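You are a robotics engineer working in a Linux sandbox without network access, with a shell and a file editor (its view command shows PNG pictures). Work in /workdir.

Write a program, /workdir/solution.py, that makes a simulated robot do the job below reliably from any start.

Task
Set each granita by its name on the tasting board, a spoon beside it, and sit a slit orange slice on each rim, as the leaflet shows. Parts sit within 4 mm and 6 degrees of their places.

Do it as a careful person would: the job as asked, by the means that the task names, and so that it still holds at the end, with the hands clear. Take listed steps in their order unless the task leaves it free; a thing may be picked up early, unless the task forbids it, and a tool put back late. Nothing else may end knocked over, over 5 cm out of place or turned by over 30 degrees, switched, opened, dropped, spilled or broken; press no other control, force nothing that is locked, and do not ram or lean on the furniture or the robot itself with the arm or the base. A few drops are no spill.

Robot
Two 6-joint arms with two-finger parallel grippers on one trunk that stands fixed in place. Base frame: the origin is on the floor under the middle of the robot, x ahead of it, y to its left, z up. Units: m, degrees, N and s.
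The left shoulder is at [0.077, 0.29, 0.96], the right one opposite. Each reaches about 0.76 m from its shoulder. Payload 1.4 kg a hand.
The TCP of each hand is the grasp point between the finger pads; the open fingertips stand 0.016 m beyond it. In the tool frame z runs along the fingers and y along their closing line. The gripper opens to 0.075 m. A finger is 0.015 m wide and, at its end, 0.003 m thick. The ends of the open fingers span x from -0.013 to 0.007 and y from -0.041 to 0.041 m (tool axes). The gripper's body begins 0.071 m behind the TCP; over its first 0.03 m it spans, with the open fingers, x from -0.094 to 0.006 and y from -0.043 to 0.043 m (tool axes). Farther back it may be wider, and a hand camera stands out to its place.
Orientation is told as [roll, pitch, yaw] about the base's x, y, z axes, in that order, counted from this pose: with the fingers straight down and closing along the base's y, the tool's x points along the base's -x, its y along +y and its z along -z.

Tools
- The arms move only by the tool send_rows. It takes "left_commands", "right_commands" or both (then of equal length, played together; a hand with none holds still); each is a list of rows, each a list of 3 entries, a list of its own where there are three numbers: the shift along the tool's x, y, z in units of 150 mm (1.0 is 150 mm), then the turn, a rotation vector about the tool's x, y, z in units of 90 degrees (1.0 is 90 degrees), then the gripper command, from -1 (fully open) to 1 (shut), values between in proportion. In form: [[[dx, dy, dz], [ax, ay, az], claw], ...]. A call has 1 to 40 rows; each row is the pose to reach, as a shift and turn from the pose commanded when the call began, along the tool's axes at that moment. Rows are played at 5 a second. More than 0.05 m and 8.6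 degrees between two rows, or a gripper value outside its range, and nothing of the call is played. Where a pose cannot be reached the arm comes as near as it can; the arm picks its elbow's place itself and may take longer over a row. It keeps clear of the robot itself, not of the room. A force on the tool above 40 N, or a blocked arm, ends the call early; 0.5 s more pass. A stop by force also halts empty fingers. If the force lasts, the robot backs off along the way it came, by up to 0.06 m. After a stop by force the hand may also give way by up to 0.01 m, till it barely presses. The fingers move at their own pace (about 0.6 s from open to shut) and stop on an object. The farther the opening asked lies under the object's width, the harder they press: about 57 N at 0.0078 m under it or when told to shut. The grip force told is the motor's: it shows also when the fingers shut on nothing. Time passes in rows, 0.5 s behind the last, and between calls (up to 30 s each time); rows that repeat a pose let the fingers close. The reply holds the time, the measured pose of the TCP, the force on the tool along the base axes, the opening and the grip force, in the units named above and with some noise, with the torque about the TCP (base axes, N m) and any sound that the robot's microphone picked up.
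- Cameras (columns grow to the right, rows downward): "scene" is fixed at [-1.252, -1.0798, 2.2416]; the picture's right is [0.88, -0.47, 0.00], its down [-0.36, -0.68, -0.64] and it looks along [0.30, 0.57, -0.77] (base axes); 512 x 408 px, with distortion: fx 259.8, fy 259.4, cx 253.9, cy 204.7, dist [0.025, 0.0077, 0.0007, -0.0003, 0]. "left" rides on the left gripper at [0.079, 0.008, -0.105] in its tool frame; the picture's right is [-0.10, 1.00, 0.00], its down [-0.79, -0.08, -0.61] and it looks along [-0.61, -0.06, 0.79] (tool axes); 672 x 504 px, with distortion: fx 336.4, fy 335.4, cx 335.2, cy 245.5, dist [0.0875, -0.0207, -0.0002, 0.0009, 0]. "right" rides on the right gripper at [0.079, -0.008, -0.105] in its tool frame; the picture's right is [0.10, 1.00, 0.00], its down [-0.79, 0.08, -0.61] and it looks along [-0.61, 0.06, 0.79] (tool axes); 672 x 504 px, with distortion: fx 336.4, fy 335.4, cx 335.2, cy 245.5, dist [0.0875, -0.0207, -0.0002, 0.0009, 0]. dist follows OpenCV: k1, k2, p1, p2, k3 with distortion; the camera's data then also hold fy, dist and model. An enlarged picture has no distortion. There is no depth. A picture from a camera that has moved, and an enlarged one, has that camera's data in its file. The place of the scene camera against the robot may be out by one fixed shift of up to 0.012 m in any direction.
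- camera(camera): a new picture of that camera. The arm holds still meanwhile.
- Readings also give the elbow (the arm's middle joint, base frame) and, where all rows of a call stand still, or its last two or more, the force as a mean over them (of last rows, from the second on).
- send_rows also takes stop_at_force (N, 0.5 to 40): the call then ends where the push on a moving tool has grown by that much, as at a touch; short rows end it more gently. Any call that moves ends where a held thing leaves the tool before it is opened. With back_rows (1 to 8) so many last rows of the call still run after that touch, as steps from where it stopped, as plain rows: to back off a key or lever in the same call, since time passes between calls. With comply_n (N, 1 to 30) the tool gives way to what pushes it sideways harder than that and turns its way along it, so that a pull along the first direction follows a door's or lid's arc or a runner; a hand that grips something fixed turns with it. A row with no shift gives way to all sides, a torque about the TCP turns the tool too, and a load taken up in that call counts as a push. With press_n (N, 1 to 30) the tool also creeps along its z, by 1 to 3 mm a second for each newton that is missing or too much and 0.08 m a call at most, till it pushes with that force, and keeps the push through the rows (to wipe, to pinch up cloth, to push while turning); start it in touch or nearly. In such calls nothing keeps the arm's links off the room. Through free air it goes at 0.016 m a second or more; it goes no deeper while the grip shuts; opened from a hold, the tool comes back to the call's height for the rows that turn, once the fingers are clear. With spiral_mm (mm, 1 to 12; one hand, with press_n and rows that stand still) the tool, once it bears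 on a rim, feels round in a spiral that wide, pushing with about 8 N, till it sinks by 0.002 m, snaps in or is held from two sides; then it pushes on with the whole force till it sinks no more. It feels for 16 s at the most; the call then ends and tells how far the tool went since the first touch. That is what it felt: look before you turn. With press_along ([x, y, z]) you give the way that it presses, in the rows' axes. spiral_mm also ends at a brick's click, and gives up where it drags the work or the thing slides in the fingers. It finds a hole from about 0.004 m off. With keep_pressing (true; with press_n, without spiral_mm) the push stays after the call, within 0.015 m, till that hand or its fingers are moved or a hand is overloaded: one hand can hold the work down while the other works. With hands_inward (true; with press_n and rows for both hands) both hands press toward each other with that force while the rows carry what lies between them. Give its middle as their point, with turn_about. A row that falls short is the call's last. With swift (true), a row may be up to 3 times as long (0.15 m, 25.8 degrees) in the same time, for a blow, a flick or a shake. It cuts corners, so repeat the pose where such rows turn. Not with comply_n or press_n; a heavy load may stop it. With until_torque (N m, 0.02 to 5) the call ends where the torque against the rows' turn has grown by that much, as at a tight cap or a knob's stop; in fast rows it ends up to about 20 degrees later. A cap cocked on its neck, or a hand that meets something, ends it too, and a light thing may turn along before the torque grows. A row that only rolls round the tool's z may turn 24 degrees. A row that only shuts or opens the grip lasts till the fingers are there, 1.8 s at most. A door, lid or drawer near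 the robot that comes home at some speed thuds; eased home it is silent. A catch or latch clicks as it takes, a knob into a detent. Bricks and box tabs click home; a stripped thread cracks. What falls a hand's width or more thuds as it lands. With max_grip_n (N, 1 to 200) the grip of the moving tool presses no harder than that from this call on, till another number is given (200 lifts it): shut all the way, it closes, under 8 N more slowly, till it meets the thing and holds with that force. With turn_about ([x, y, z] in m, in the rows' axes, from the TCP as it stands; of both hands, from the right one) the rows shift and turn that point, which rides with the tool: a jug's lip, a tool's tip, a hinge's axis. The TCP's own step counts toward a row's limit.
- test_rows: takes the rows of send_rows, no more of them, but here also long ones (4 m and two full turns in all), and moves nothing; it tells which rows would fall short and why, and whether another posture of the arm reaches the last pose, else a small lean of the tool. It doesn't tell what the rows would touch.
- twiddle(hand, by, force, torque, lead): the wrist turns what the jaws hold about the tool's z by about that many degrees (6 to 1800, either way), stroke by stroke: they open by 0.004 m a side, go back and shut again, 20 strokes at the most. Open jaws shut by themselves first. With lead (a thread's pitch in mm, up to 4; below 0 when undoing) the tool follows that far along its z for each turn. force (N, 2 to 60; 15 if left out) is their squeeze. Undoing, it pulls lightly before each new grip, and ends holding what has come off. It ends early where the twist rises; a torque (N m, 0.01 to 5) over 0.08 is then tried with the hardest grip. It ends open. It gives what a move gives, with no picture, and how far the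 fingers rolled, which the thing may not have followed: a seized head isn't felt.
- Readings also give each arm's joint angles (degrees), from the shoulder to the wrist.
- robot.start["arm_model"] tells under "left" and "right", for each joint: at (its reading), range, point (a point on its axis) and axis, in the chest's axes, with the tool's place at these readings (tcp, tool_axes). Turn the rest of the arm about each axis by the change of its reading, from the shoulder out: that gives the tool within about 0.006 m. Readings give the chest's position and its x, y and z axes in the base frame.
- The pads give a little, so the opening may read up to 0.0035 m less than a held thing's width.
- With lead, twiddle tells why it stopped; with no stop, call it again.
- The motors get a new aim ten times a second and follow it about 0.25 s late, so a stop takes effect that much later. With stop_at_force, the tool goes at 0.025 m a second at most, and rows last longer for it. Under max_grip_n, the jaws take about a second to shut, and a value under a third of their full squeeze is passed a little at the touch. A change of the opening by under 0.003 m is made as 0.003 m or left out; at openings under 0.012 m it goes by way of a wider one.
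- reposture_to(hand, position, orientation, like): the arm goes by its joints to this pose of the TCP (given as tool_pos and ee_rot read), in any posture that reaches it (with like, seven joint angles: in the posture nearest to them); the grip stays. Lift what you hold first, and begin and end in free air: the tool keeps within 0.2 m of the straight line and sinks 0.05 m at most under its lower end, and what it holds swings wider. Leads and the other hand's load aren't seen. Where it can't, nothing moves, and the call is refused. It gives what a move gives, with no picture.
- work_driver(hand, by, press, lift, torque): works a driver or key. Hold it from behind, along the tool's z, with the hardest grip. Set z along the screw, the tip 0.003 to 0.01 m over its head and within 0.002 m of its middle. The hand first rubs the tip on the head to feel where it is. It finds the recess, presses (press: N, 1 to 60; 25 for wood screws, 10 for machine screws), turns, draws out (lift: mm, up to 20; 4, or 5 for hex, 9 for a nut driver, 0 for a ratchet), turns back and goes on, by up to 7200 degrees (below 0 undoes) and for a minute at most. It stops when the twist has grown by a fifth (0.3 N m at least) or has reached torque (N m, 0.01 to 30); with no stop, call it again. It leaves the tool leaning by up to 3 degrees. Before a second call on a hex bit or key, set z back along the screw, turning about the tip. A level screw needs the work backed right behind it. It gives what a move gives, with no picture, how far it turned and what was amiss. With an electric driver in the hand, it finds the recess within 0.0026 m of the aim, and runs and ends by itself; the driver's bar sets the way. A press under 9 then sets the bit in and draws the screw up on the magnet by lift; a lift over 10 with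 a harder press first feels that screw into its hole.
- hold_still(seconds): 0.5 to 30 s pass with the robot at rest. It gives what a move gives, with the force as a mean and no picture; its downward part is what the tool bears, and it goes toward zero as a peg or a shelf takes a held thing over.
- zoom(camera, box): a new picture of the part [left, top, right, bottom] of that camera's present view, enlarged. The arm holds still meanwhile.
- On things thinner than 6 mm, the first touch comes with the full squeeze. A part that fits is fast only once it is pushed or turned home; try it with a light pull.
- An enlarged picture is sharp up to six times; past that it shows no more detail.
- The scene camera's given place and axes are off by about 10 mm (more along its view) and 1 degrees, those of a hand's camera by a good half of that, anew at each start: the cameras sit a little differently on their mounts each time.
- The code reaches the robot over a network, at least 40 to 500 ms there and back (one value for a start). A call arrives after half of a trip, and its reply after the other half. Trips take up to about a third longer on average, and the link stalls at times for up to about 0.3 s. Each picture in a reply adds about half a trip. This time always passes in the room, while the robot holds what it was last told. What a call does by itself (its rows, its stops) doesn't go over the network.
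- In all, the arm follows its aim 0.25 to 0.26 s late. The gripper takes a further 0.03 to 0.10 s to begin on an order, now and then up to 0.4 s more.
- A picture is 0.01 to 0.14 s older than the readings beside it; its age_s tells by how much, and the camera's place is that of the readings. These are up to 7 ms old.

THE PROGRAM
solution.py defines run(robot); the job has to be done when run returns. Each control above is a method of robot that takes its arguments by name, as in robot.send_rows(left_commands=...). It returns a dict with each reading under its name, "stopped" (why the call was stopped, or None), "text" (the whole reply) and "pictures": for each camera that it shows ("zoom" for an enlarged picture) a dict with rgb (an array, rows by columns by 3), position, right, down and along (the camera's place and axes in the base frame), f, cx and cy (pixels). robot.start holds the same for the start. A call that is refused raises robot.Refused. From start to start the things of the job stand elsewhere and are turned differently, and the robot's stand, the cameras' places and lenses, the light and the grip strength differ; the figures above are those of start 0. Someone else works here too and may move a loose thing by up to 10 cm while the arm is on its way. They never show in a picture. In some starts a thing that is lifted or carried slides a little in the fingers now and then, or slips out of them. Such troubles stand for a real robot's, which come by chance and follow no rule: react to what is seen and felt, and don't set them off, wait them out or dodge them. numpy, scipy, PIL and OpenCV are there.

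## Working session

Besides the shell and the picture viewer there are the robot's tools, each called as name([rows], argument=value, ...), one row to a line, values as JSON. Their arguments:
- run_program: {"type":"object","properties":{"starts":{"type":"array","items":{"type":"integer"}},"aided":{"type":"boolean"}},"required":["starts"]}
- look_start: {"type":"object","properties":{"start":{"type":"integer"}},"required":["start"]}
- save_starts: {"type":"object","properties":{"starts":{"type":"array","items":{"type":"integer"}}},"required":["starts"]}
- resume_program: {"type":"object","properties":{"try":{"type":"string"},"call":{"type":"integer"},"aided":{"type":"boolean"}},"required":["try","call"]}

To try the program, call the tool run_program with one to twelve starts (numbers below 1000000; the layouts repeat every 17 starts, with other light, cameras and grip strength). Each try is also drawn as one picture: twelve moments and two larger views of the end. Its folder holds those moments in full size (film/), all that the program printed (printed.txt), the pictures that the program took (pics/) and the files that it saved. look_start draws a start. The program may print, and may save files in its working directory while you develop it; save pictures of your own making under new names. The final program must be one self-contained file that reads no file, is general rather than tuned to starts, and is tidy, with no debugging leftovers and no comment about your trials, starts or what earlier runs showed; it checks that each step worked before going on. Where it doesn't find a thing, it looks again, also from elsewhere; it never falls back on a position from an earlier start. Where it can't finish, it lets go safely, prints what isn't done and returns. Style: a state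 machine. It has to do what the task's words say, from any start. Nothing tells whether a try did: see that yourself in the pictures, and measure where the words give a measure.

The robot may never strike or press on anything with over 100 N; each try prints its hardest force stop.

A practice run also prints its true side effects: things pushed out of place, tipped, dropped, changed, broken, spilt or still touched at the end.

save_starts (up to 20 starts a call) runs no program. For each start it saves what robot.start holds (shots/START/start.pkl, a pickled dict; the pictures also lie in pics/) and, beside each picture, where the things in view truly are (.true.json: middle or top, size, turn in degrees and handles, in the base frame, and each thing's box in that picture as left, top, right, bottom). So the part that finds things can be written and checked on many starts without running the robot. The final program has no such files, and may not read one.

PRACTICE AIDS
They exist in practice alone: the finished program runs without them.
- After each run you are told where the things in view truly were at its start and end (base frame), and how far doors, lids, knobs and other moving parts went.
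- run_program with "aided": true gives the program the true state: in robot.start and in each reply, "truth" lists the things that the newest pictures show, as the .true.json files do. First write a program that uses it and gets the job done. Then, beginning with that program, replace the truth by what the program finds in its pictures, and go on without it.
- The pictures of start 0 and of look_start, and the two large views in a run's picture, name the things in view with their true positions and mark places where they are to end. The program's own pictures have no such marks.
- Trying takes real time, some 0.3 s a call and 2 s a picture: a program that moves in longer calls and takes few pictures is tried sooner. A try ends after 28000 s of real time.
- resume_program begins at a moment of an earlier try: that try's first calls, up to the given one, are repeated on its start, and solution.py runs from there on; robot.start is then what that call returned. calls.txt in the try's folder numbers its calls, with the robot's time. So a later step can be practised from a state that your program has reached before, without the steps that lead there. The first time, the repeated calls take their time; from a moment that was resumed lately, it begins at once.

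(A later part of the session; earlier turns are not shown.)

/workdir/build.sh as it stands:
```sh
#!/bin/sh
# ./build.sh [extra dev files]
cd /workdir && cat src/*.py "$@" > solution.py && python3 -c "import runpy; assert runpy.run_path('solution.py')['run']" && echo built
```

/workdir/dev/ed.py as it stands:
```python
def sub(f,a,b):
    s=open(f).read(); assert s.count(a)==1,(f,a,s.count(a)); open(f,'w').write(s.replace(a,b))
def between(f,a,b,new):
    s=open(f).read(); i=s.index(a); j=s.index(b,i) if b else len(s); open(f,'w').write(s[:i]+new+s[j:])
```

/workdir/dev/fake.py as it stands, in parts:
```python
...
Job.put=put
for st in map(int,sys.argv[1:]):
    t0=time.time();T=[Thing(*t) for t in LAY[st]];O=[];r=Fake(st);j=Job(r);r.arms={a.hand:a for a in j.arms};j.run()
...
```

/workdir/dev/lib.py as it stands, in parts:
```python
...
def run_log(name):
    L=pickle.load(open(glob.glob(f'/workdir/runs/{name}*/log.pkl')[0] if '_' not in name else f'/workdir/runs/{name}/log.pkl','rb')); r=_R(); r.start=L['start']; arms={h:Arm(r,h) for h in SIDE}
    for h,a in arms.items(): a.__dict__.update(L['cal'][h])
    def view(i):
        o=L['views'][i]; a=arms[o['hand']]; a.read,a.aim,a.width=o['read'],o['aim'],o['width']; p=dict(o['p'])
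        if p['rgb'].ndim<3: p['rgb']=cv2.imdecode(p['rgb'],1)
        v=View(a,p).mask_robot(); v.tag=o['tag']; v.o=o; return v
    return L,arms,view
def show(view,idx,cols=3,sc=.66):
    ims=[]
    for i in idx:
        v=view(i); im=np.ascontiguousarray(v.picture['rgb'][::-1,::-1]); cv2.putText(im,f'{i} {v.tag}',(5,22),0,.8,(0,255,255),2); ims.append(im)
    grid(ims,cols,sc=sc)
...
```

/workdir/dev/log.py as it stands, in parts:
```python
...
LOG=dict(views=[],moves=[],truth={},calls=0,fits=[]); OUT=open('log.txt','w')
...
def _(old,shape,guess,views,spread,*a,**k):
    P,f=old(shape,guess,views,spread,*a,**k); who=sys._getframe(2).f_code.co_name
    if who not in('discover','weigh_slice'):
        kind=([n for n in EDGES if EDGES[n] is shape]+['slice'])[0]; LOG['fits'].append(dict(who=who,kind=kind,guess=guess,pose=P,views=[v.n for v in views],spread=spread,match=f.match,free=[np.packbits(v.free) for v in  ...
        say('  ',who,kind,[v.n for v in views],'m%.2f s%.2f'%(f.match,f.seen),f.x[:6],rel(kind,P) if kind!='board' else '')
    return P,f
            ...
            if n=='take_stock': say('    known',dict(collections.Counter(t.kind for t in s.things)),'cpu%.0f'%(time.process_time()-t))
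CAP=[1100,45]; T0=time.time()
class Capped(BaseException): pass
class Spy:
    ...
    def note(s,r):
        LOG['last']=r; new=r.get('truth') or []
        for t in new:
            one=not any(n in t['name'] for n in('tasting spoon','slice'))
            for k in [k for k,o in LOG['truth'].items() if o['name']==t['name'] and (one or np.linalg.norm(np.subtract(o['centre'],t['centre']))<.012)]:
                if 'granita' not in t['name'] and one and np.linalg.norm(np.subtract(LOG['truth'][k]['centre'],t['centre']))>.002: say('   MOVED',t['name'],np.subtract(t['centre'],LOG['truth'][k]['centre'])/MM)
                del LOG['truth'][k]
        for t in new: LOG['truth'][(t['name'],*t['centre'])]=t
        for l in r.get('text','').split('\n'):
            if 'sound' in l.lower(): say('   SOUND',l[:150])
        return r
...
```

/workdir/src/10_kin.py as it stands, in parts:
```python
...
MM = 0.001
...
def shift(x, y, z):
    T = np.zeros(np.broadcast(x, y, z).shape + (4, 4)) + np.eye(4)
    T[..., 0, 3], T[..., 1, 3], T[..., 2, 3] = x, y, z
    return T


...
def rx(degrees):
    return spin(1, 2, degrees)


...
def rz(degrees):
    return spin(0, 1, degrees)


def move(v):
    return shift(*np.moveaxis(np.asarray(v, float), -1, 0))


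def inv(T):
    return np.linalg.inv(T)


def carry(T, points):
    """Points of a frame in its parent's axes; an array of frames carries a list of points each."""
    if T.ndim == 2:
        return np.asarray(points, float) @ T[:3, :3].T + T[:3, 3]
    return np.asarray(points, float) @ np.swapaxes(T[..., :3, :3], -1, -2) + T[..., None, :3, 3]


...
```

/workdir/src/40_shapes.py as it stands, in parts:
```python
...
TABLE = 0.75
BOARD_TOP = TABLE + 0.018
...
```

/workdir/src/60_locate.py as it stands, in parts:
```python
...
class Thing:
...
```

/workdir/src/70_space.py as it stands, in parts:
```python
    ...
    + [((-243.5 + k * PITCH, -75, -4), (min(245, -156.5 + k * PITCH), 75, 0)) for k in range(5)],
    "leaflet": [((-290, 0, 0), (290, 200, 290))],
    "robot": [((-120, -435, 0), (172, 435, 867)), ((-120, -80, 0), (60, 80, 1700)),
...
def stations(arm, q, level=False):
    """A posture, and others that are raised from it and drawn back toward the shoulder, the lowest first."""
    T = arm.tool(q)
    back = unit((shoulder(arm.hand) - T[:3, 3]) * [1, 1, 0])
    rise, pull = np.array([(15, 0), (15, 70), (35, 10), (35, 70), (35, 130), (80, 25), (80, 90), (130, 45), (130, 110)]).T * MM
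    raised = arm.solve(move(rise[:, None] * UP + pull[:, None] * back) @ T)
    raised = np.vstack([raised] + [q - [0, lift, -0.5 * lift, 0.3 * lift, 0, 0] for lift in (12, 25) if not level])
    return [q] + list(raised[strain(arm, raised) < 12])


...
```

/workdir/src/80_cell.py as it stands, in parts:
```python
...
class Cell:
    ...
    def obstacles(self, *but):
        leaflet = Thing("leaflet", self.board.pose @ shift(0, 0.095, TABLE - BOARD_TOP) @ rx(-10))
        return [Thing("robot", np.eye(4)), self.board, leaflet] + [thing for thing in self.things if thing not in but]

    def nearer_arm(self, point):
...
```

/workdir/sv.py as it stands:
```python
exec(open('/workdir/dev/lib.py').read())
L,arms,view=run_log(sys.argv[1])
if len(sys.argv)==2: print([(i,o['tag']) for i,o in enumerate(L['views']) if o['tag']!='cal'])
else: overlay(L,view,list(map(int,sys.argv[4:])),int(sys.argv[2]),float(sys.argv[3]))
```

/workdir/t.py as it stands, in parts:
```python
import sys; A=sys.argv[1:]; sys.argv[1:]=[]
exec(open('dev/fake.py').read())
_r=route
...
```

```bash
cd /workdir && python3 - <<'E'
exec(open('/workdir/dev/lib.py').read())
for st in (0,1,2,3,4,5,6,7,8,10):
    L,arms,view=run_log(f'015_start{st}'); tr=L['views'][-1]['truth'].values(); b=[t for t in tr if 'tasting board' in t['name']][0]; I=inv(move(b['centre'][:2]+[.768])@rz(b['yaw']))
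    print(st,[(t['name'],*(carry(I,t['centre'])/MM).astype(int).tolist()) for t in tr if not any(n in t['name'] for n in('tasting','granita','slit','rail','rest'))])
print(b)
L,arms,view=run_log('015_start1')
show(view,[3,4,5,1,2,14],3,.7)
E
```

```text
0 [('gift box right inner wall', -793, -108, -17), ('label', -681, -106, 57), ('orange slice', 689, -167, -1), ('drying tray', 677, -17, -3), ('orange slice', 625, -167, -1), ('label feeder', -681, -79, 19), ('leaflet', -46, 208, 114)]
1 [('drying tray', 717, -23, -3), ('orange slice', 661, -172, -1), ('label', -643, -89, 57), ('label feeder', -643, -61, 19), ('leaflet', 27, 215, 114)]
2 [('orange slice', 665, -170, -1), ('drying tray', 719, -21, -3), ('orange slice', 729, -171, -1), ('label', -641, -86, 57), ('round tin', -734, 33, -9), ('gift box right inner wall', -752, -87, -17), ('label feeder', -641, -60, 19), ('leaflet', 82, 195, 114)]
3 [('gift box right inner wall', -753, -70, -17), ('gift box right wall top', -787, -68, -17), ('gift box right front ear', -840, -146, -17), ('label', -642, -74, 57), ('orange slice', 724, -206, -1), ('orange slice', 659, -202, -1), ('drying tray', 720, -55, -3), ('round tin', -731, 50, -9), ('label feeder', -641, -47, 19), ('leaflet', 17, 202, 114)]
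4 [('gift box right inner wall', -791, -111, -17), ('orange slice', 691, -170, -1), ('orange slice', 627, -170, -1), ('drying tray', 679, -20, -3), ('label', -679, -109, 57), ('round tin', -775, 10, -9), ('label feeder', -679, -82, 19), ('leaflet', -35, 201, 114)]
5 [('gift box right inner wall', -800, -101, -17), ('gift box right wall top', -834, -100, -17), ('orange slice', 680, -184, -1), ('orange slice', 616, -183, -1), ('drying tray', 671, -34, -3), ('label feeder', -689, -73, 19), ('label', -689, -99, 57), ('leaflet', -36, 207, 114)]
6 [('orange slice', 722, -185, -1), ('orange slice', 658, -184, -1), ('drying tray', 713, -35, -3), ('round tin', -740, 19, -9), ('gift box right inner wall', -758, -101, -17), ('label', -647, -100, 57), ('label feeder', -647, -74, 19), ('leaflet', 2, 192, 114)]
7 [('gift box right inner wall', -742, -116, -17), ('orange slice', 676, -175, -1), ('drying tray', 729, -25, -3), ('orange slice', 741, -175, -1), ('label', -631, -113, 57), ('round tin', -726, 5, -9), ('leaflet', -15, 202, 114), ('label feeder', -631, -87, 19)]
8 [('gift box right inner wall', -792, -106, -17), ('drying tray', 679, -39, -3), ('label', -681, -105, 57), ('label feeder', -681, -79, 19), ('orange slice', 624, -188, -1), ('orange slice', 688, -190, -1), ('draining rack', 721, -190, -11), ('leaflet', -31, 193, 114)]
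10 [('orange slice', 758, -171, -1), ('orange slice', 694, -171, -1), ('drying tray', 746, -21, -3), ('round tin', -709, 8, -9), ('gift box right inner wall', -725, -113, -17), ('gift box right wall top', -759, -113, -17), ('gift box right outer wall', -794, -113, -17), ('gift box right back ear', -806, -34, -17), ('label', -614, -110, 57), ('label feeder', -614, -84, 19), ('leaflet', 33, 199, 114)]
{'name': 'tasting board', 'centre': [0.692, 0.011, 0.759], 'size': [0.49, 0.15, 0.018], 'yaw': -90.0, 'tilt': 0, 'foot_top_z': [0.75, 0.768]}
```

View /workdir/m.png

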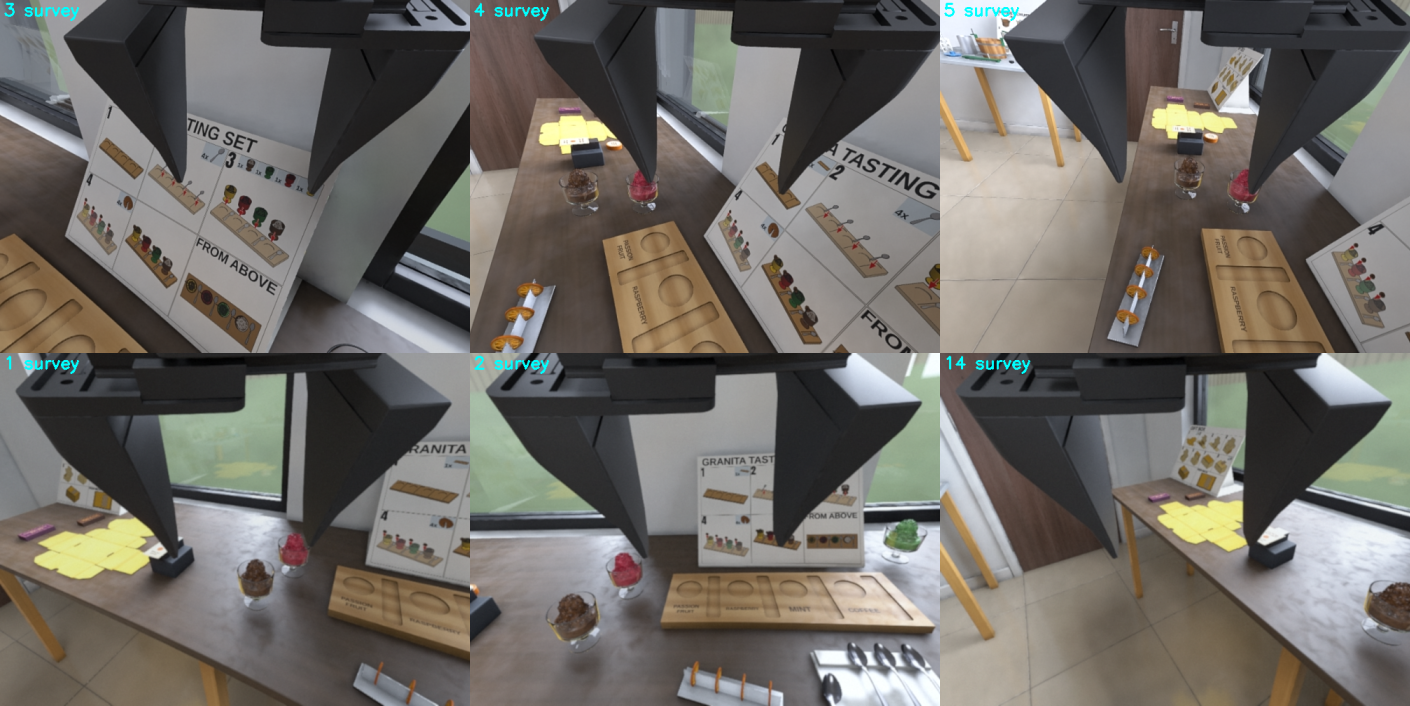

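```bash
cd /workdir && cat > t2.py <<'E'
exec(open('dev/ed.py').read())
sub('src/70_space.py','''    "leaflet": [((-290, 0, 0), (290, 200, 290))],''','''    "backdrop": [((-260, 110 + z / 5, z), (260, 300, z + 70)) for z in range(-20, 200, 70)] + [((-900, 300, 0), (900, 900, 900))],''')
sub('src/80_cell.py','''        leaflet = Thing("leaflet", self.board.pose @ shift(0, 0.095, TABLE - BOARD_TOP) @ rx(-10))
        return [Thing("robot", np.eye(4)), self.board, leaflet] + [thing for thing in self.things if thing not in but]
''','''        fixed = [Thing("robot", np.eye(4)), self.board, Thing("backdrop", self.board.pose)]
        return fixed + [thing for thing in self.things if thing not in but]
''')
sub('src/70_space.py','(35, 130), (80, 25)','(35, 130), (35, 190), (80, 25)')
sub('dev/fake.py',"for st in map(int,sys.argv[1:]):","PATIENCE=3\nfor st in map(int,sys.argv[1:]):")
E
python3 t2.py; (timeout 500 python3 dev/fake.py 1 3 5 7  > a.txt 2>&1 &  timeout 500 python3 dev/fake.py 9 11 13 15 > b.txt 2>&1; wait); uniq -c a.txt | grep -v "is set"; uniq -c b.txt | grep -v "is set"
```

```text
      1 1 noview sp0l/41 sp1r/0 sp2r/0 sp3r/12 slow3 gl0r/33 gl2r/35 gl3l/59 gl1l/70 sl1r0/31 sl2r0/23 sl0r0/43 sl3r0/24 calls 384 rows 3453 pics 127 40s
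      1 3 sp1r/47 sp2r/41 sp3r/41 spbr/17 sp0l/53 gl0r/74 gl2r/50 gl3r/60 gl1l/64 sl2r68/51 sl0l30/55 sl1l37/63 sl3r52/51 calls 511 rows 4655 pics 147 29s
      1 5 sp0r/42 sp1r/35 sp2r/35 sp3r/35 gl3r/74 gl1l/64 gl0r/54 gl2r/35 sl0l22/55 sl1l30/59 sl2r60/39 sl3r37/47 calls 450 rows 4087 pics 140 26s
      1 7 sp3r/29 sp0l/35 sp1r/41 sp2r/35 gl0r/74 gl1l/49 gl2r/65 gl3r/55 gl1l/60 sl2l30/63 sl0l30/47 sl1l30/51 sl3r60/39 calls 501 rows 4516 pics 147 25s
      1 9 sp1r/35 sp2r/35 sp3r/35 spbr/23 sp0l/37 gl0r/74 gl2r/60 gl3r/75 gl1l/45 sl1l22/55 sl0l30/43 sl2l30/59 sl3r52/43 calls 495 rows 4458 pics 147 33s
      1 11 sp1r/48 sp2r/47 sp3r/41 spbr/24 sp0l/42 gl2r/59 gl0l/69 gl2l/69 gl1l/70 gl3r/60 gl2r/59 sl0l37/55 sl1l37/55 sl2l37/63 sl3r68/51 calls 552 rows 5021 pics 161 31s
      1 13 sp2r/29 sp0l/41 sp1r/41 sp3r/29 gl0r/74 gl1l/55 gl2r/39 gl3r/55 sl0l30/43 sl1l22/55 sl2l30/59 sl3r52/43 calls 446 rows 4132 pics 140 27s
      1 15 sp1l/47 sp3r/41 sp0l/41 sp2r/47 gl2r/59 gl3r/55 gl0l/69 gl1l/54 gl2r/59 sl0l37/59 sl1l37/59 sl2l45/63 sl3r68/51 calls 498 rows 4612 pics 147 23s
```

```bash
cd /workdir && python3 - <<'E'
exec(open('dev/ed.py').read())
sub('dev/log.py','CAP=[1100,45]','CAP=[1300,50]')
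sub('dev/log.py',"if 'granita' not in t['name'] and one and np.linalg.norm(np.subtract(LOG['truth'][k]['centre'],t['centre']))>.002:","if one and not(JOB.held and JOB.held.flavour and JOB.held.flavour in t['name']) and np.linalg.norm(np.subtract(LOG['truth'][k]['centre'],t['centre'])[:2])>.003:")
sub('dev/log.py',"if who not in('discover','weigh_slice'):","if who not in('discover','weigh_slice') and spread[0] not in(5,7.5):")
E
./build.sh dev/log.py
```

```text
built
```

run_program(starts=[34,35,37,44], aided=true)

```text
start 34: the program ran to its end; ended at 2337 s after 1133 calls; force stops 0; side effects: none; picture: runs/016_start34/film.png
truly, at the start (base frame, m): tasting board middle [0.637, -0.107, 0.759], turned -90.0 degrees; tasting spoon middle [0.468, -0.172, 0.768], turned 174.0 degrees; passion fruit granita middle [0.484, -0.437, 0.803], turned -123.0 degrees; slit orange slice middle [0.486, 0.105, 0.781], turned 74.0 degrees; tasting spoon middle [0.464, -0.212, 0.768], turned 174.0 degrees; raspberry granita middle [0.629, 0.364, 0.803], turned 86.0 degrees; slit orange slice middle [0.477, 0.07, 0.781], turned 74.0 degrees; tasting spoon middle [0.46, -0.252, 0.768], turned 174.0 degrees; mint granita middle [0.725, -0.45, 0.803], turned -148.0 degrees; slit orange slice middle [0.467, 0.036, 0.781], turned 74.0 degrees; tasting spoon middle [0.456, -0.291, 0.768], turned 174.0 degrees; coffee granita middle [0.602, 0.201, 0.803], turned -167.0 degrees; garnish rail middle [0.472, 0.054, 0.767], turned -106.0 degrees; spoon rest middle [0.462, -0.232, 0.757], turned -96.0 degrees; orange slice middle [0.47, -0.733, 0.767], turned -90.0 degrees; orange slice middle [0.47, -0.797, 0.767], turned -50.0 degrees
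truly, at the end (base frame, m): tasting board middle [0.637, -0.108, 0.759], turned -90.0 degrees; tasting spoon middle [0.639, -0.196, 0.768], turned -179.0 degrees; passion fruit granita middle [0.655, 0.092, 0.817], turned -148.0 degrees; tasting spoon middle [0.637, 0.033, 0.768], turned 179.0 degrees; raspberry granita middle [0.655, -0.026, 0.817], turned 13.0 degrees; slit orange slice middle [0.654, -0.106, 0.847], turned -89.0 degrees; tasting spoon middle [0.638, -0.313, 0.768], turned -180.0 degrees; mint granita middle [0.657, -0.142, 0.817], turned -155.0 degrees; slit orange slice middle [0.657, -0.22, 0.847], turned -81.0 degrees; tasting spoon middle [0.638, -0.082, 0.768], turned -180.0 degrees; coffee granita middle [0.657, -0.256, 0.817], turned 88.0 degrees; garnish rail middle [0.472, 0.054, 0.767], turned -106.0 degrees; spoon rest middle [0.462, -0.232, 0.757], turned -96.0 degrees
truly, parts that move: gift box right inner wall turns from 90 (shut) to 0 (open) degrees: -0 at the start, -0 to -0 on the way, -0 at the end; gift box right outer wall turns from 90 (shut) to 0 (open) degrees: -0 at the start, -0 to -0 on the way, -0 at the end
Setback: a slice is not where it was expected
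CAPPED take_stock slice 11

start 35: the program ran to its end; ended at 2308 s after 999 calls; force stops 0; side effects: flight slice4 is still touched; picture: runs/016_start35/film.png
truly, at the start (base frame, m): tasting board middle [0.469, -0.211, 0.759], turned -134.0 degrees; tasting spoon middle [0.296, -0.07, 0.756], turned 121.0 degrees; passion fruit granita middle [0.101, -0.496, 0.803], turned 172.0 degrees; slit orange slice middle [0.456, 0.036, 0.781], turned 32.0 degrees; tasting spoon middle [0.283, -0.15, 0.768], turned 136.0 degrees; raspberry granita middle [0.732, 0.011, 0.803], turned 74.0 degrees; slit orange slice middle [0.426, 0.016, 0.781], turned 32.0 degrees; tasting spoon middle [0.255, -0.179, 0.768], turned 136.0 degrees; mint granita middle [0.353, -0.558, 0.803], turned -172.0 degrees; slit orange slice middle [0.395, -0.003, 0.781], turned 32.0 degrees; tasting spoon middle [0.227, -0.208, 0.768], turned 136.0 degrees; coffee granita middle [0.67, 0.134, 0.803], turned 120.0 degrees; slit orange slice middle [0.365, -0.022, 0.781], turned 32.0 degrees; spoon rest middle [0.269, -0.165, 0.757], turned -134.0 degrees; garnish rail middle [0.412, 0.008, 0.767], turned -148.0 degrees; leaflet middle [0.605, -0.38, 0.883], turned -136.0 degrees
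truly, at the end (base frame, m): tasting board middle [0.469, -0.211, 0.759], turned -134.0 degrees; passion fruit granita middle [0.621, -0.081, 0.817], turned -42.0 degrees; raspberry granita middle [0.538, -0.165, 0.817], turned 51.0 degrees; tasting spoon middle [0.407, -0.274, 0.768], turned 136.0 degrees; mint granita middle [0.459, -0.248, 0.817], turned -110.0 degrees; slit orange slice middle [0.483, -0.221, 0.847], turned 82.0 degrees; tasting spoon middle [0.486, -0.193, 0.768], turned 135.0 degrees; coffee granita middle [0.376, -0.33, 0.818], turned 55.0 degrees; slit orange slice middle [0.401, -0.303, 0.857], turned -145.0 degrees; leaflet middle [0.605, -0.38, 0.883], turned -136.0 degrees; spoon rest middle [0.269, -0.165, 0.757], turned -134.0 degrees; garnish rail middle [0.412, 0.008, 0.767], turned -148.0 degrees
truly, parts that move: gift box right inner wall turns from 90 (shut) to 0 (open) degrees: -0 at the start, -0 to -0 on the way, -0 at the end
Setback: a glass is not where it was expected
Setback: a slice is not where it was seen
CAPPED lift slice 10

start 37: the program ran to its end; ended at 2248 s after 1161 calls; force stops 0; side effects: none; picture: runs/016_start37/film.png
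truly, at the start (base frame, m): tasting board middle [0.688, -0.113, 0.759], turned -87.0 degrees; tasting spoon middle [0.508, -0.145, 0.768], turned -171.0 degrees; passion fruit granita middle [0.484, -0.463, 0.803], turned -99.0 degrees; slit orange slice middle [0.486, 0.036, 0.781], turned 86.0 degrees; tasting spoon middle [0.515, -0.185, 0.768], turned -171.0 degrees; raspberry granita middle [0.656, 0.213, 0.803], turned -109.0 degrees; slit orange slice middle [0.484, 0.0, 0.781], turned 86.0 degrees; tasting spoon middle [0.522, -0.224, 0.768], turned -171.0 degrees; mint granita middle [0.712, -0.48, 0.803], turned -134.0 degrees; slit orange slice middle [0.482, -0.036, 0.781], turned 86.0 degrees; tasting spoon middle [0.559, -0.388, 0.754], turned -93.0 degrees; coffee granita middle [0.53, 0.223, 0.803], turned 63.0 degrees; slit orange slice middle [0.48, -0.072, 0.781], turned 86.0 degrees; spoon rest middle [0.518, -0.205, 0.757], turned -81.0 degrees; garnish rail middle [0.483, -0.016, 0.767], turned -94.0 degrees
truly, at the end (base frame, m): tasting board middle [0.688, -0.113, 0.759], turned -87.0 degrees; tasting spoon middle [0.699, -0.319, 0.768], turned -177.0 degrees; tasting spoon middle [0.693, -0.203, 0.768], turned -177.0 degrees; raspberry granita middle [0.703, -0.031, 0.817], turned 177.0 degrees; tasting spoon middle [0.687, -0.086, 0.768], turned -177.0 degrees; mint granita middle [0.706, -0.147, 0.817], turned -105.0 degrees; coffee granita middle [0.714, -0.264, 0.817], turned -42.0 degrees; slit orange slice middle [0.719, -0.227, 0.847], turned -95.0 degrees; spoon rest middle [0.518, -0.205, 0.757], turned -81.0 degrees; leaflet middle [0.891, -0.12, 0.883], turned -90.0 degrees; garnish rail middle [0.483, -0.016, 0.767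], turned -94.0 degrees; label middle [0.581, 0.525, 0.826], turned -90.0 degrees
truly, parts that move: gift box right inner wall turns from 90 (shut) to 0 (open) degrees: -0 at the start, -0 to -0 on the way, -0 at the end; gift box right outer wall turns from 90 (shut) to 0 (open) degrees: -0 at the start, -0 to -0 on the way, -0 at the end; gift box right wall top turns from 90 (shut) to 0 (open) degrees: -0 at the start, -0 to -0 on the way, -0 at the end; gift box right front ear turns from 90 (shut) to 0 (open) degrees: -0 at the start, -0 to -0 on the way, -0 at the end; gift box right lid wing turns from 90 (shut) to 0 (open) degrees: 0 at the start, 0 to 0 on the way, 0 at the end
Setback: a glass is not where it was expected
Setback: the fingers missed a glass
Setback: the fingers missed a glass
CAPPED check slice 9

start 44: the program ran to its end; ended at 2370 s after 1193 calls; force stops 0; side effects: flight coffee is still touched; flight coffee does not stay where it was left; picture: runs/016_start44/film.png
truly, at the start (base frame, m): tasting board middle [0.692, 0.011, 0.759], turned -90.0 degrees; tasting spoon middle [0.507, -0.056, 0.758], turned 128.0 degrees; passion fruit granita middle [0.502, -0.44, 0.803], turned 50.0 degrees; slit orange slice middle [0.531, 0.145, 0.781], turned 66.0 degrees; tasting spoon middle [0.512, -0.125, 0.768], turned 171.0 degrees; raspberry granita middle [0.7, 0.361, 0.803], turned -96.0 degrees; slit orange slice middle [0.517, 0.112, 0.781], turned 66.0 degrees; tasting spoon middle [0.505, -0.164, 0.768], turned 171.0 degrees; mint granita middle [0.733, -0.311, 0.803], turned -7.0 degrees; slit orange slice middle [0.503, 0.079, 0.781], turned 66.0 degrees; tasting spoon middle [0.499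, -0.204, 0.768], turned 171.0 degrees; slit orange slice middle [0.488, 0.046, 0.781], turned 66.0 degrees; garnish rail middle [0.51, 0.097, 0.767], turned -114.0 degrees; orange slice middle [0.52, -0.682, 0.767], turned -90.0 degrees; spoon rest middle [0.508, -0.145, 0.757], turned -99.0 degrees; orange slice middle [0.52, -0.747, 0.767], turned -50.0 degrees
truly, at the end (base frame, m): tasting board middle [0.692, 0.012, 0.759], turned -90.0 degrees; tasting spoon middle [0.693, -0.079, 0.768], turned 179.0 degrees; passion fruit granita middle [0.623, -0.358, 0.785], turned -4.0 degrees; tasting spoon middle [0.693, 0.154, 0.768], turned 180.0 degrees; raspberry granita middle [0.711, 0.093, 0.817], turned -106.0 degrees; tasting spoon middle [0.692, 0.037, 0.768], turned 179.0 degrees; mint granita middle [0.733, -0.311, 0.803], turned -7.0 degrees; coffee granita middle [0.711, -0.021, 0.83], turned -63.0 degrees; leaflet middle [0.891, -0.021, 0.883], turned -90.0 degrees; spoon rest middle [0.508, -0.145, 0.757], turned -99.0 degrees; garnish rail middle [0.51, 0.097, 0.767], turned -114.0 degrees
truly, parts that move: gift box right inner wall turns from 90 (shut) to 0 (open) degrees: -0 at the start, -0 to -0 on the way, -0 at the end; gift box right wall top turns from 90 (shut) to 0 (open) degrees: -0 at the start, -0 to -0 on the way, -0 at the end; gift box right outer wall turns from 90 (shut) to 0 (open) degrees: -0 at the start, -0 to -0 on the way, -0 at the end; gift box right front ear turns from 90 (shut) to 0 (open) degrees: -0 at the start, -0 to -0 on the way, -0 at the end; gift box right back ear turns from 90 (shut) to 0 (open) degrees: 0 at the start, 0 to 0 on the way, 0 at the end
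Setback: the board is not where it was seen
Setback: the right arm was stopped: stopped in row 7 (right hand): the held thing left the tool; the commanded pose is now the measured one
Setback: the board is not where it was seen
Setback: the board is not where it was seen
Setback: the board is not where it was seen
Setback: the board is not where it was seen
Setback: the board is not where it was seen
Setback: the board is not where it was seen
Setback: the board is not where it was seen
Setback: the right arm was stopped: stopped in row 9 (right hand): the held thing left the tool; the commanded pose is now the measured one
Setback: the right arm was stopped: stopped in row 9 (right hand): the arm was blocked; the commanded pose is now the measured one
CAPPED lift glass 5
```

```bash
cd /workdir; cat > lg.sh <<'E'
#!/bin/sh
# lg.sh RUN from to [all] : log lines between two call numbers
awk -v a=$2 -v b=$3 '/^\[[0-9]+\]/{n=substr($1,2)+0} n>=a&&n<=b' runs/$1/log.txt | if [ -z "$4" ]; then grep -v "~\|find"; else grep -v find; fi | sed 's/  */ /g; s/\[ /[/g; s/ \]/]/g; s/\. / /g; s/\.\]/]/g' | cut -c1-150
E
chmod +x lg.sh; for s in 34 35 37 44; do grep "^\[\|==>" runs/016_start$s/log.txt | grep "pick\|turn\|==>\|stock\|recover" | sed 's/the //; s/passion fruit/pass/; s/ *==> .* not done/ NO/; s/ *==> .*DONE/ OK/' | tr '\n' ' ' | sed 's/pick [a-z]* //g'; echo; echo; done
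```

```text
[57] take_stock  [109] raspberry spoon right  OK [149] mint spoon right  OK [181] coffee spoon right  NO [218] coffee spoon right  OK [244] take_stock spoon [282] pass spoon right  OK [331] pass glass right  OK [376] mint glass right  OK [412] coffee glass right  OK [461] raspberry glass left  OK [500] pass slice left  NO [538] turn slice  NO [567] turn slice  NO [605] coffee slice right  NO [637] turn slice  OK [672] raspberry slice left  NO [719] raspberry slice left  NO [777] raspberry slice left  NO [815] turn slice  OK [849] mint slice left  NO [910] turn slice  NO [936] turn slice  OK [968] pass slice left  NO [1010] turn slice  NO [1037] recover slice [1037] take_stock slice [1108] take_stock slice 

[57] take_stock  [94] pass spoon left  OK [133] raspberry spoon right  OK [168] mint spoon right  OK [203] coffee spoon right  OK [229] pass glass right  NO [269] pass glass right  OK [317] raspberry glass left  OK [369] recover glass [369] take_stock glass [406] mint glass right  OK [440] coffee glass left  OK [484] pass slice right  NO [541] turn slice  NO [578] raspberry slice right  NO [619] turn slice  NO [639] turn slice  NO  NO [675] mint slice right  NO [726] turn slice  OK [757] pass slice right [767] recover slice [767] take_stock slice [827] raspberry slice right  NO [881] raspberry slice right  OK [936] coffee slice right  NO [981] coffee slice right 

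[57] take_stock  [100] raspberry spoon right  OK [141] mint spoon right  OK [178] coffee spoon right  OK [218] berth right  NO [268] pass spoon left  OK [321] recover glass [321] take_stock glass [367] pass glass right [384] recover glass [388] take_stock glass [447] pass glass right [464] recover glass [468] take_stock glass [509] pass glass right  OK [560] mint glass right  NO [612] mint glass right  OK [662] coffee glass right  OK [705] take_stock glass [749] raspberry glass left  OK [796] pass slice left  NO [850] raspberry slice left  NO [925] pass slice left  NO [974] turn slice  NO [1002] turn slice  NO  NO [1035] turn slice  OK [1073] coffee slice right  NO [1124] turn slice  NO 

[58] take_stock  [93] pass spoon left  OK [137] raspberry spoon left  NO [180] raspberry spoon left  OK [220] mint spoon right  NO [261] mint spoon right  NO [308] mint spoon right  NO [347] mint spoon right [369] recover spoon  NO [400] mint spoon right  NO [435] coffee spoon right [445] recover spoon [448] take_stock spoon  OK [496] coffee spoon right  NO [528] coffee spoon right [565] recover spoon  NO [592] coffee spoon right  NO [647] coffee spoon right  NO [704] coffee spoon right  NO [748] coffee spoon right  NO [787] coffee spoon right  NO [831] coffee spoon right  OK [878] mint glass right [899] recover glass [909] recover glass [920] recover glass  NO [947] mint glass right [964] recover glass [975] recover glass [980] recover glass  NO [1009] mint glass right [1026] recover glass [1030] take_stock glass [1071] mint glass left  NO [1123] raspberry glass left  OK [1174] coffee glass right [1193] recover glass 
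```

```bash
cd /workdir && ./lg.sh 016_start34 495 604 all; ./lg.sh 016_start34 605 850 | grep -v "^\[\|grip\|grasp glass\|put glass"
```

```text
[495] choose glass
 inspect slice [121, 122] m0.79 s0.92 [-0.4 2.1 -0.1 0.6 -0 1.1] [-179.4 -158.8 14.5] yaw-106.8 tilt90.0 roll0.4 | true [-177 -160 13] y164 t90
[500] pick slice the passion fruit slice left
 ~ grasp [-3 0.1 -3.7] > [-0.4 -0 -0.1] [0.1 -0.3 0.1] 2
 grasp slice [123] m0.59 s1.00 [-0.3 -1 1.7 -0.1 -0.3 0] [-177.8 -159.6 13.5] yaw73.0 tilt89.9 roll-0.4 | true [-177 -160 13] y164 t90
 ~ grasp [-1.9 0.7 -2.1] > [-1.9 0.7 -2.1] [0.4 0.5 -0] 0
 ~ grasp [-1 -0.5 -0.8] > [0.7 -0.6 0.4] [-0.3 -0.2 -0.2] 1
 grip w1.9 f27.6
[512] lift slice
 ~ lift [-0 0.6 0.1] > [-0 0.6 0.1] [0 0.1 0.1] 0
 ~ lift [-0.1 -0.2 -0.1] > [-0.1 -0.2 -0.1] [-0 0 -0] 0
 ~ lift [-0.8 -0.2 -0.9] > [-0.8 -0.2 -0.9] [0 0.1 -0.1] 0
 look_in_hand slice [124] m0.84 s0.58 [-0.2 -0.4 0.8 -0.7 -1.2 0] [-176 -161.6 45.4] yaw71.7 tilt89.3 roll-0.5 | true [-174 -162 45] y-74 t90
[516] transfer slice
[517] put slice
 ~ put [-1 -0.3 0.3] > [-1 -0.3 0.3] [-0 0.5 -0.1] 0
 look_in_hand slice [125] m0.70 s0.54 [0.6 1.7 0.6 -0.6 -2.2 0.3] [-229.8 2.8 108.3] yaw19.7 tilt89.0 roll0.1 | true [-230 1 105] y162 t90
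 put glass [125] m0.62 s0.79 [1 0 2.1 -0 -0.2 0] [-197.2 18 51.1] yaw0.0 tilt0.2 | true [-197 16 49] y-4 t0
 ~ hang [-1.6 -4.4 0.7] > [-0 0 -0.7] [0.1 0.2 0.4] 7
 ~ hang [0.2 0.2 -0] > [0.2 0.2 -0] [0.2 0.2 -0.1] 0
 ~ hang [-1 0.8 -0.7] > [-1 0.8 -0.7] [0.2 0 0] 0
 ~ let_go [-0.9 0.2 -2.3] > [-0.9 0.2 -2.3] [-0 -0.1 0.1] 0
[533] check slice
 inspect slice [126, 127] m0.62 s1.00 [0.1 0.3 -0.3 0.3 2.5 2.3] [-231.9 4.6 79.3] yaw24.5 tilt90.3 roll2.3 | true [-231 3 79] y18 t90
 ==> the passion fruit slice not done
[538] turn slice
 ~ grasp [1.9 -0.3 1.2] > [1.9 -0.3 1.2] [-0.2 -0.3 -0.2] 0
 grasp glass [128] m0.66 s0.53 [0.5 -0.5 0.5 -0.1 0.1 -0] [-197.3 18.3 49.5] yaw64.0 tilt0.2 | true [-197 16 49] y-4 t0
 ~ grasp [-1.1 -0.3 -3.2] > [-1.4 0.7 0] [-0.2 0.3 0.1] 4
 ~ grasp [-0.2 -1 0.2] > [-0.4 -0.2 -0.3] [0.3 0.1 0.1] 3
 grip w3.7 f13.8
 ~ _ [2.5 3.2 -0.3] > [0.4 2.5 0.2] [0 0.3 0] 4
 ~ let_go [0 -2.3 -2.9] > [-0.1 -0.5 -0.4] [0.6 0.1 0.2] 1
[562] check slice
 inspect slice [129, 130] m0.69 s1.00 [0.6 0.2 0 -1.2 -8.4 -2.4] [-233.8 19 79.4] yaw-6.9 tilt89.2 roll0.0 | true [-233 17 79] y173 t90
 ==> the passion fruit slice not done
[567] turn slice
 ~ grasp [-1.8 -0.8 -1.2] > [-1.8 -0.8 -1.2] [0.4 0.4 -0.3] 0
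 grasp glass [131] m0.57 s0.60 [0.7 -1.1 0.9 -0 0 0] [-196.6 18 49.9] yaw56.0 tilt0.0 | true [-197 16 49] y-29 t0
 ~ grasp [0.3 -1.2 -3.1] > [-0.2 0.7 0.4] [-0.2 0.1 0] 3
 ~ grasp [1.4 0.8 3] > [0.6 -0.7 0.5] [0.3 -0.1 -0.1] 5
 grip w3.7 f14.0
 ~ _ [-1.1 2.5 -0] > [-1.3 1.4 0.1] [0 0.1 0.1] 4
 ~ let_go [-1.9 0 -4.7] > [-0.4 0.1 -1.7] [0.2 0 0.1] 2
[593] check slice
 inspect slice [132, 133] m0.60 s1.00 [-0.3 0.7 -1.1 1 15.1 1.7] [-234 17.3 80.1] yaw12.7 tilt89.9 roll1.7 | true [-233 15 79] y2 t90
 ==> the passion fruit slice not done
[599] choose slice
 inspect slice [134, 135] m0.79 s0.90 [-0.1 0.4 0.3 0.9 -0.7 -0.1] [-145.2 -168.8 13] yaw-107.0 tilt90.3 roll-0.8 | true [-143 -170 13] y-107 t90
 grasp slice [136] m0.57 s1.00 [0.3 0.3 0.6 0 0 -0] [-144.5 -168.7 13.4] yaw73.0 tilt89.7 roll0.8 | true [-143 -170 13] y-107 t90
 look_in_hand slice [137] m0.85 s0.52 [0.3 1.3 -1.2 0.5 1.6 0] [-147.1 -168.4 47.2] yaw74.6 tilt90.7 roll1.0 | true [-145 -171 45] y107 t90
 look_in_hand slice [138] m0.75 s0.52 [-0.3 -0.6 0.3 -0.8 -0.7 -0] [123.8 -8.8 105.4] yaw44.4 tilt89.1 roll0.0 | true [124 -10 104] y-105 t89
 inspect slice [139, 140] m0.70 s1.00 [-0 0.5 -2.5 -1.4 -2.3 3.3] [122.4 -6.1 79.5] yaw42.7 tilt88.6 roll3.3 | true [123 -7 79] y40 t90
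 ==> the coffee slice not done
 inspect slice [142, 143] m0.66 s1.00 [0.2 0.9 -3.2 0.2 -4.1 -1.6] [112.3 20.4 80.4] yaw-3.4 tilt89.2 roll1.7 | true [113 20 79] y5 t90
 ==> the coffee slice DONE
 inspect slice [144, 145] m0.82 s1.00 [0.2 1.4 -1 0.6 -0.1 1.6] [-109.4 -179.4 14.1] yaw-106.7 tilt88.9 roll0.9 | true [-108 -180 13] y-106 t90
 grasp slice [146] m0.51 s1.00 [-0.1 -0.1 0.4 -0.1 -0.1 -0] [-109 -179.6 14] yaw73.2 tilt91.0 roll-0.9 | true [-108 -180 13] y-106 t90
 look_in_hand slice [147] m0.83 s0.58 [-0.1 -0.6 0.2 -1.5 -0.5 0] [-109.9 -181.3 43.4] yaw72.9 tilt89.8 roll-1.2 | true [-107 -181 44] y96 t91
 look_in_hand slice [148] m0.79 s0.54 [0.3 1.3 0.8 -0.4 -2.9 0.2] [-114.2 3.3 107.1] yaw19.1 tilt89.7 roll-0.1 | true [-114 3 106] y48 t91
 inspect slice [149, 150] m0.59 s1.00 [1.6 0.4 -1 0.3 3.4 4.4] [-114.9 5.9 79.4] yaw25.4 tilt90.2 roll4.4 | true [-114 5 79] y18 t90
 ==> the raspberry slice not done
 inspect slice [151, 152] m0.60 s1.00 [-0.2 0.2 0.5 -1.5 0.3 0.3] [-114.8 5.3 79.7] yaw25.7 tilt88.6 roll4.7 | true [-114 5 79] y18 t90
 grasp slice [153] m0.70 s1.00 [0.4 -0.2 -1.3 -0 -0.3 0] [-114.9 6.6 79.4] yaw25.4 tilt88.6 roll4.7 | true [-114 5 79] y18 t90
 look_in_hand slice [154] m0.84 s0.58 [-0.1 -0.1 0.9 -0.5 -1.3 0] [-113.4 5.5 113.1] yaw23.8 tilt88.6 roll4.6 | true [-114 4 112] y8 t89
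 look_in_hand slice [155] m0.46 s0.56 [-0.1 0.4 1.4 -0.4 -0.3 0.1] [-115.5 2.5 105.2] yaw21.9 tilt89.7 roll-0.5 | true [-116 3 105] y-176 t90
 inspect slice [156, 157] m0.62 s1.00 [1.6 0.3 0.3 -0.3 1.1 5.3] [-114.3 4.6 79.3] yaw23.1 tilt89.6 roll5.3 | true [-114 3 79] y19 t90
 ==> the raspberry slice not done
 inspect slice [158, 159] m0.61 s1.00 [-0.5 0.3 0.4 -0.1 -0.1 0.6] [-114.7 4 79.5] yaw23.0 tilt89.5 roll5.8 | true [-114 3 79] y19 t90
 grasp slice [160] m0.58 s1.00 [0.4 -0.5 -0.7 0 -0.2 0] [-114.6 4.8 79] yaw22.8 tilt89.5 roll5.8 | true [-114 3 79] y19 t90
 look_in_hand slice [161] m0.79 s0.54 [0.1 0.1 -0.1 0 -1.4 0] [-114 4.3 110.5] yaw21.5 tilt89.5 roll5.5 | true [-114 3 110] y19 t90
 look_in_hand slice [162] m0.31 s0.54 [0.1 0.3 0 0 -0.2 0] [-115.5 5.3 108.2] yaw21.8 tilt90.0 roll-0.3 | true [-116 4 108] y-170 t90
 inspect slice [163, 164] m0.62 s1.00 [0.9 0.2 0.3 -0.1 1.8 4.4] [-115 4.4 79.2] yaw23.8 tilt89.8 roll4.4 | true [-114 2 79] y20 t90
 ==> the raspberry slice not done
 inspect slice [166, 167] m0.65 s1.00 [0 -0 -0.7 1 3.2 -3] [-118 18.7 79.2] yaw4.0 tilt90.6 roll1.4 | true [-118 18 79] y9 t90
 ==> the raspberry slice DONE
 inspect slice [168, 169] m0.66 s1.00 [0.3 -0.1 0.1 -0.9 -1.3 -0.4] [-233.7 17.3 80] yaw11.4 tilt89.1 roll1.2 | true [-234 15 79] y4 t90
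 grasp slice [170] m0.56 s1.00 [-0.1 -0.5 0.1 -0.1 -0 -0] [-233.7 17.2 79.5] yaw11.4 tilt88.9 roll1.2 | true [-234 15 79] y4 t90
```

```bash
cd /workdir && python3 sv.py 016_start34 3 .66 126 129 132 127 130 133; for s in 34 35 37; do echo; ./lg.sh 016_start$s $( [ $s = 34 ] && echo 849 || echo 480) 2000 | grep "turn slice\|inspect slice\|pick slice\|!!!" | sed 's/inspect slice//; s/ s[01]\.[0-9]* \[[^]]*\]//'; done
```

```text
[849] pick slice the mint slice left
  [173, 174] m0.73 [1.8 -1.1 80.3] yaw32.0 tilt89.5 roll1.7 | true [2 -1 79] y-143 t90
[910] turn slice
  [176, 177] m0.68 [-2.3 21.1 79.2] yaw-9.0 tilt89.6 roll1.1 | true [-2 20 79] y-3 t90
[936] turn slice
  [179, 180] m0.68 [-3.2 17.9 79.2] yaw-0.9 tilt89.6 roll1.0 | true [-2 17 79] y-1 t90
  [181, 182] m0.82 [-213.8 -148.8 14.3] yaw-106.2 tilt89.1 roll0.6 | true [-213 -151 13] y74 t90
[968] pick slice the passion fruit slice left
  [186, 187] m0.65 [-230.9 4.6 79] yaw25.8 tilt91.4 roll2.3 | true [-230 2 79] y18 t90
[1010] turn slice
  [189, 190] m0.22 [-235.7 23.6 81.9] yaw4.3 tilt94.2 roll3.0 | true [-233 22 80] y-24 t90
  [189, 190, 191] m0.14 [-235.7 20.8 79.2] yaw3.4 tilt100.8 roll2.4 | true [-233 22 80] y-24 t90
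!!! Setback('a slice is not where it was expected')
  [208, 209] m0.25 [-227.3 40.1 63.8] yaw104.9 tilt74.7 roll-3.0 | true [-231 36 79] y-35 t91
  [208, 209, 210] m0.19 [-226.7 43.2 65.3] yaw87.1 tilt79.1 roll0.3 | true [-231 36 79] y-35 t91
  [211, 212] m0.15 [-139.3 -73.3 -15.7] yaw-179.5 tilt87.8 roll-0.3 | true [-175 -161 33] y-62 t90
  [211, 212, 213] m0.11 [-138.6 -72.3 -15.8] yaw-179.2 tilt82.9 roll-0.1 | true [-175 -161 33] y-62 t9
  [214, 215] m0.19 [-28 -73.7 -16.3] yaw179.9 tilt89.8 roll0.3 | true [1 3 80] y19 t90
  [214, 215, 216] m0.15 [-28.8 -72.9 -16.2] yaw179.4 tilt84.0 roll-0.0 | true [1 3 80] y19 t90
  [217, 218] m0.26 [-50.5 117.7 67.2] yaw-72.2 tilt44.0 roll41.9 | true [-2 17 79] y1 t90
  [217, 218, 219] m0.18 [-50.4 117.4 67.3] yaw-72.2 tilt43.9 roll41.9 | true [-2 17 79] y1 t90

[484] pick slice the passion fruit slice right
  [125, 126] m0.67 [-234.4 17.7 80.7] yaw174.6 tilt90.7 roll-0.0 | true [-233 19.6 79] y169 t90
[541] turn slice
  [128, 129] m0.64 [-236.3 18.7 81.3] yaw173.7 tilt90.2 roll-0.0 | true [-235.8 21.1 79] y-5 t90
  [130, 131] m0.77 [-133.7 -189.8 13.6] yaw-104.2 tilt90.0 roll-0.6 | true [-132.7 -187.9 13] y69 t90
[578] pick slice the raspberry slice right
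  [135, 136] m0.64 [-118.7 16.8 80.2] yaw174.6 tilt92.4 roll-0.6 | true [-116.4 18.3 79] y179 t90
[619] turn slice
  [138, 139] m0.64 [-120.4 13.9 80.7] yaw-177.7 tilt88.7 roll-2.8 | true [-118.6 14.8 79] y1 t90
[639] turn slice
  [141, 142] m0.67 [-121.1 13.6 80.3] yaw179.6 tilt92.4 roll-3.0 | true [-118.6 14.8 79] y0 t90
  [143, 144] m0.67 [-237 19.1 81.1] yaw173.2 tilt90.8 roll0.0 | true [-235.8 21.1 79] y-5 t90
  [145, 146] m0.76 [-98.9 -198.3 13] yaw-104.2 tilt90.2 roll-0.6 | true [-97.5 -197 13] y72 t90
[675] pick slice the mint slice right
  [151, 152] m0.64 [-2.7 19.9 79.8] yaw172.8 tilt93.5 roll-2.3 | true [-0.3 20.5 79] y-12 t90
[726] turn slice
  [154, 155] m0.63 [-3.8 17.4 79.8] yaw-179.1 tilt89.6 roll-2.2 | true [-2.5 17 79] y-140 t90
  [156, 157] m0.67 [-236.8 19.2 80.7] yaw173.2 tilt90.8 roll0.0 | true [-235.8 21.1 79] y-5 t90
[757] pick slice the passion fruit slice right
!!! Setback('a slice is not where it was seen')
  [172, 173] m0.15 [154.8 88.6 73.9] yaw-141.3 tilt56.8 roll46.2 | true [-2.5 17 79] y-140 t90
  [172, 173, 174] m0.20 [153.2 95.8 78.9] yaw-134.7 tilt47.8 roll38.8 | true [-2.5 17 79] y-140 t90
  [175, 176] m0.19 [-229.7 17.6 80.6] yaw114.0 tilt84.1 roll2.3 | true [-235.8 21.1 79] y-5 t90
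  [175, 176, 177] m0.19 [-231.2 19.5 85] yaw121.2 tilt79.5 roll2.0 | true [-235.8 21.1 79] y-5 t90
  [178, 179] m0.01 [-95.6 83.8 9.4] yaw52.5 tilt48.6 roll-40.1 | true [-118.6 14.8 79] y0 t90
  [178, 179, 180] m0.00 [-96 83.5 9] yaw52.6 tilt48.8 roll-40.1 | true [-118.6 14.8 79] y0 t90
  [181, 182] m0.67 [-121.2 13.8 80.4] yaw-1.1 tilt90.1 roll2.8 | true [-118.6 14.8 79] y0 t90
[827] pick slice the raspberry slice right
  [186, 187] m0.63 [-118.7 15.7 79.9] yaw173.4 tilt94.7 roll-2.3 | true [-117.8 16.9 79] y-3 t90
  [188, 189] m0.64 [-119 15.8 80.2] yaw173.0 tilt93.2 roll-2.7 | true [-117.8 16.9 79] y-3 t90
[881] pick slice the raspberry slice right
  [193, 194] m0.65 [-118.1 17 80.4] yaw175.6 tilt91.7 roll-0.6 | true [-117.1 17.6 79] y-177 t90
  [195, 196] m0.77 [-62.9 -206.7 13.2] yaw-104.0 tilt90.5 roll-0.3 | true [-63.7 -206.1 13] y84 t90
[936] pick slice the coffee slice right
  [200, 201] m0.62 [113.1 15.7 79.1] yaw177.4 tilt92.7 roll-5.4 | true [113.4 15 79] y2 t90
  [202, 203] m0.64 [113.5 15.6 79.2] yaw177.5 tilt91.7 roll-6.3 | true [113.4 15 79] y2 t90
[981] pick slice the coffee slice right

  [193, 194] m0.77 [-123.2 -197.7 13.8] yaw-97.6 tilt89.5 roll-0.4 | true [-123.5 -197.8 13] y173 t90
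[796] pick slice the passion fruit slice left
  [198, 199] m0.66 [-232.5 0.8 79.4] yaw28.8 tilt89.9 roll4.6 | true [-231.2 2.1 79] y24 t90
  [200, 201] m0.69 [-232.1 1.7 78.6] yaw28.3 tilt89.1 roll5.5 | true [-231.2 2.1 79] y24 t90
[850] pick slice the raspberry slice left
  [205, 206] m0.60 [-114 -3.8 79.1] yaw30.1 tilt85.6 roll-1.1 | true [-113.3 -2.1 79] y41 t90
  [207, 208] m0.81 [-159.5 -193.7 13.9] yaw-97.3 tilt89.0 roll-0.0 | true [-159.4 -193.9 13] y-95 t90
[925] pick slice the passion fruit slice left
  [212, 213] m0.66 [-232.1 -1.5 79.3] yaw29.0 tilt89.4 roll1.5 | true [-230.3 0.1 79] y27 t90
[974] turn slice
  [215, 216] m0.55 [-235.4 22.2 77.9] yaw0.1 tilt90.4 roll1.6 | true [-234.2 21.3 79] y6 t90
[1002] turn slice
  [218, 219] m0.56 [-234.4 24.9 77.9] yaw1.6 tilt89.4 roll3.5 | true [-233.1 24.2 79] y-15 t89
  [220, 221] m0.60 [-114.5 -4.3 79.1] yaw31.5 tilt86.8 roll-1.8 | true [-113.3 -2.1 79] y44 t90
[1035] turn slice
  [223, 224] m0.65 [-118.5 20.4 80.5] yaw-1.3 tilt91.9 roll2.5 | true [-117.1 21.2 79] y3 t90
  [225, 226] m0.72 [-52.7 -205.3 12.4] yaw-97.1 tilt90.5 roll0.3 | true [-51.9 -206.6 13] y103 t90
[1073] pick slice the coffee slice right
  [230, 231] m0.65 [128.2 -8.6 77.9] yaw50.5 tilt88.6 roll0.4 | true [128.6 -10.7 79] y-136 t90
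[1124] turn slice
```

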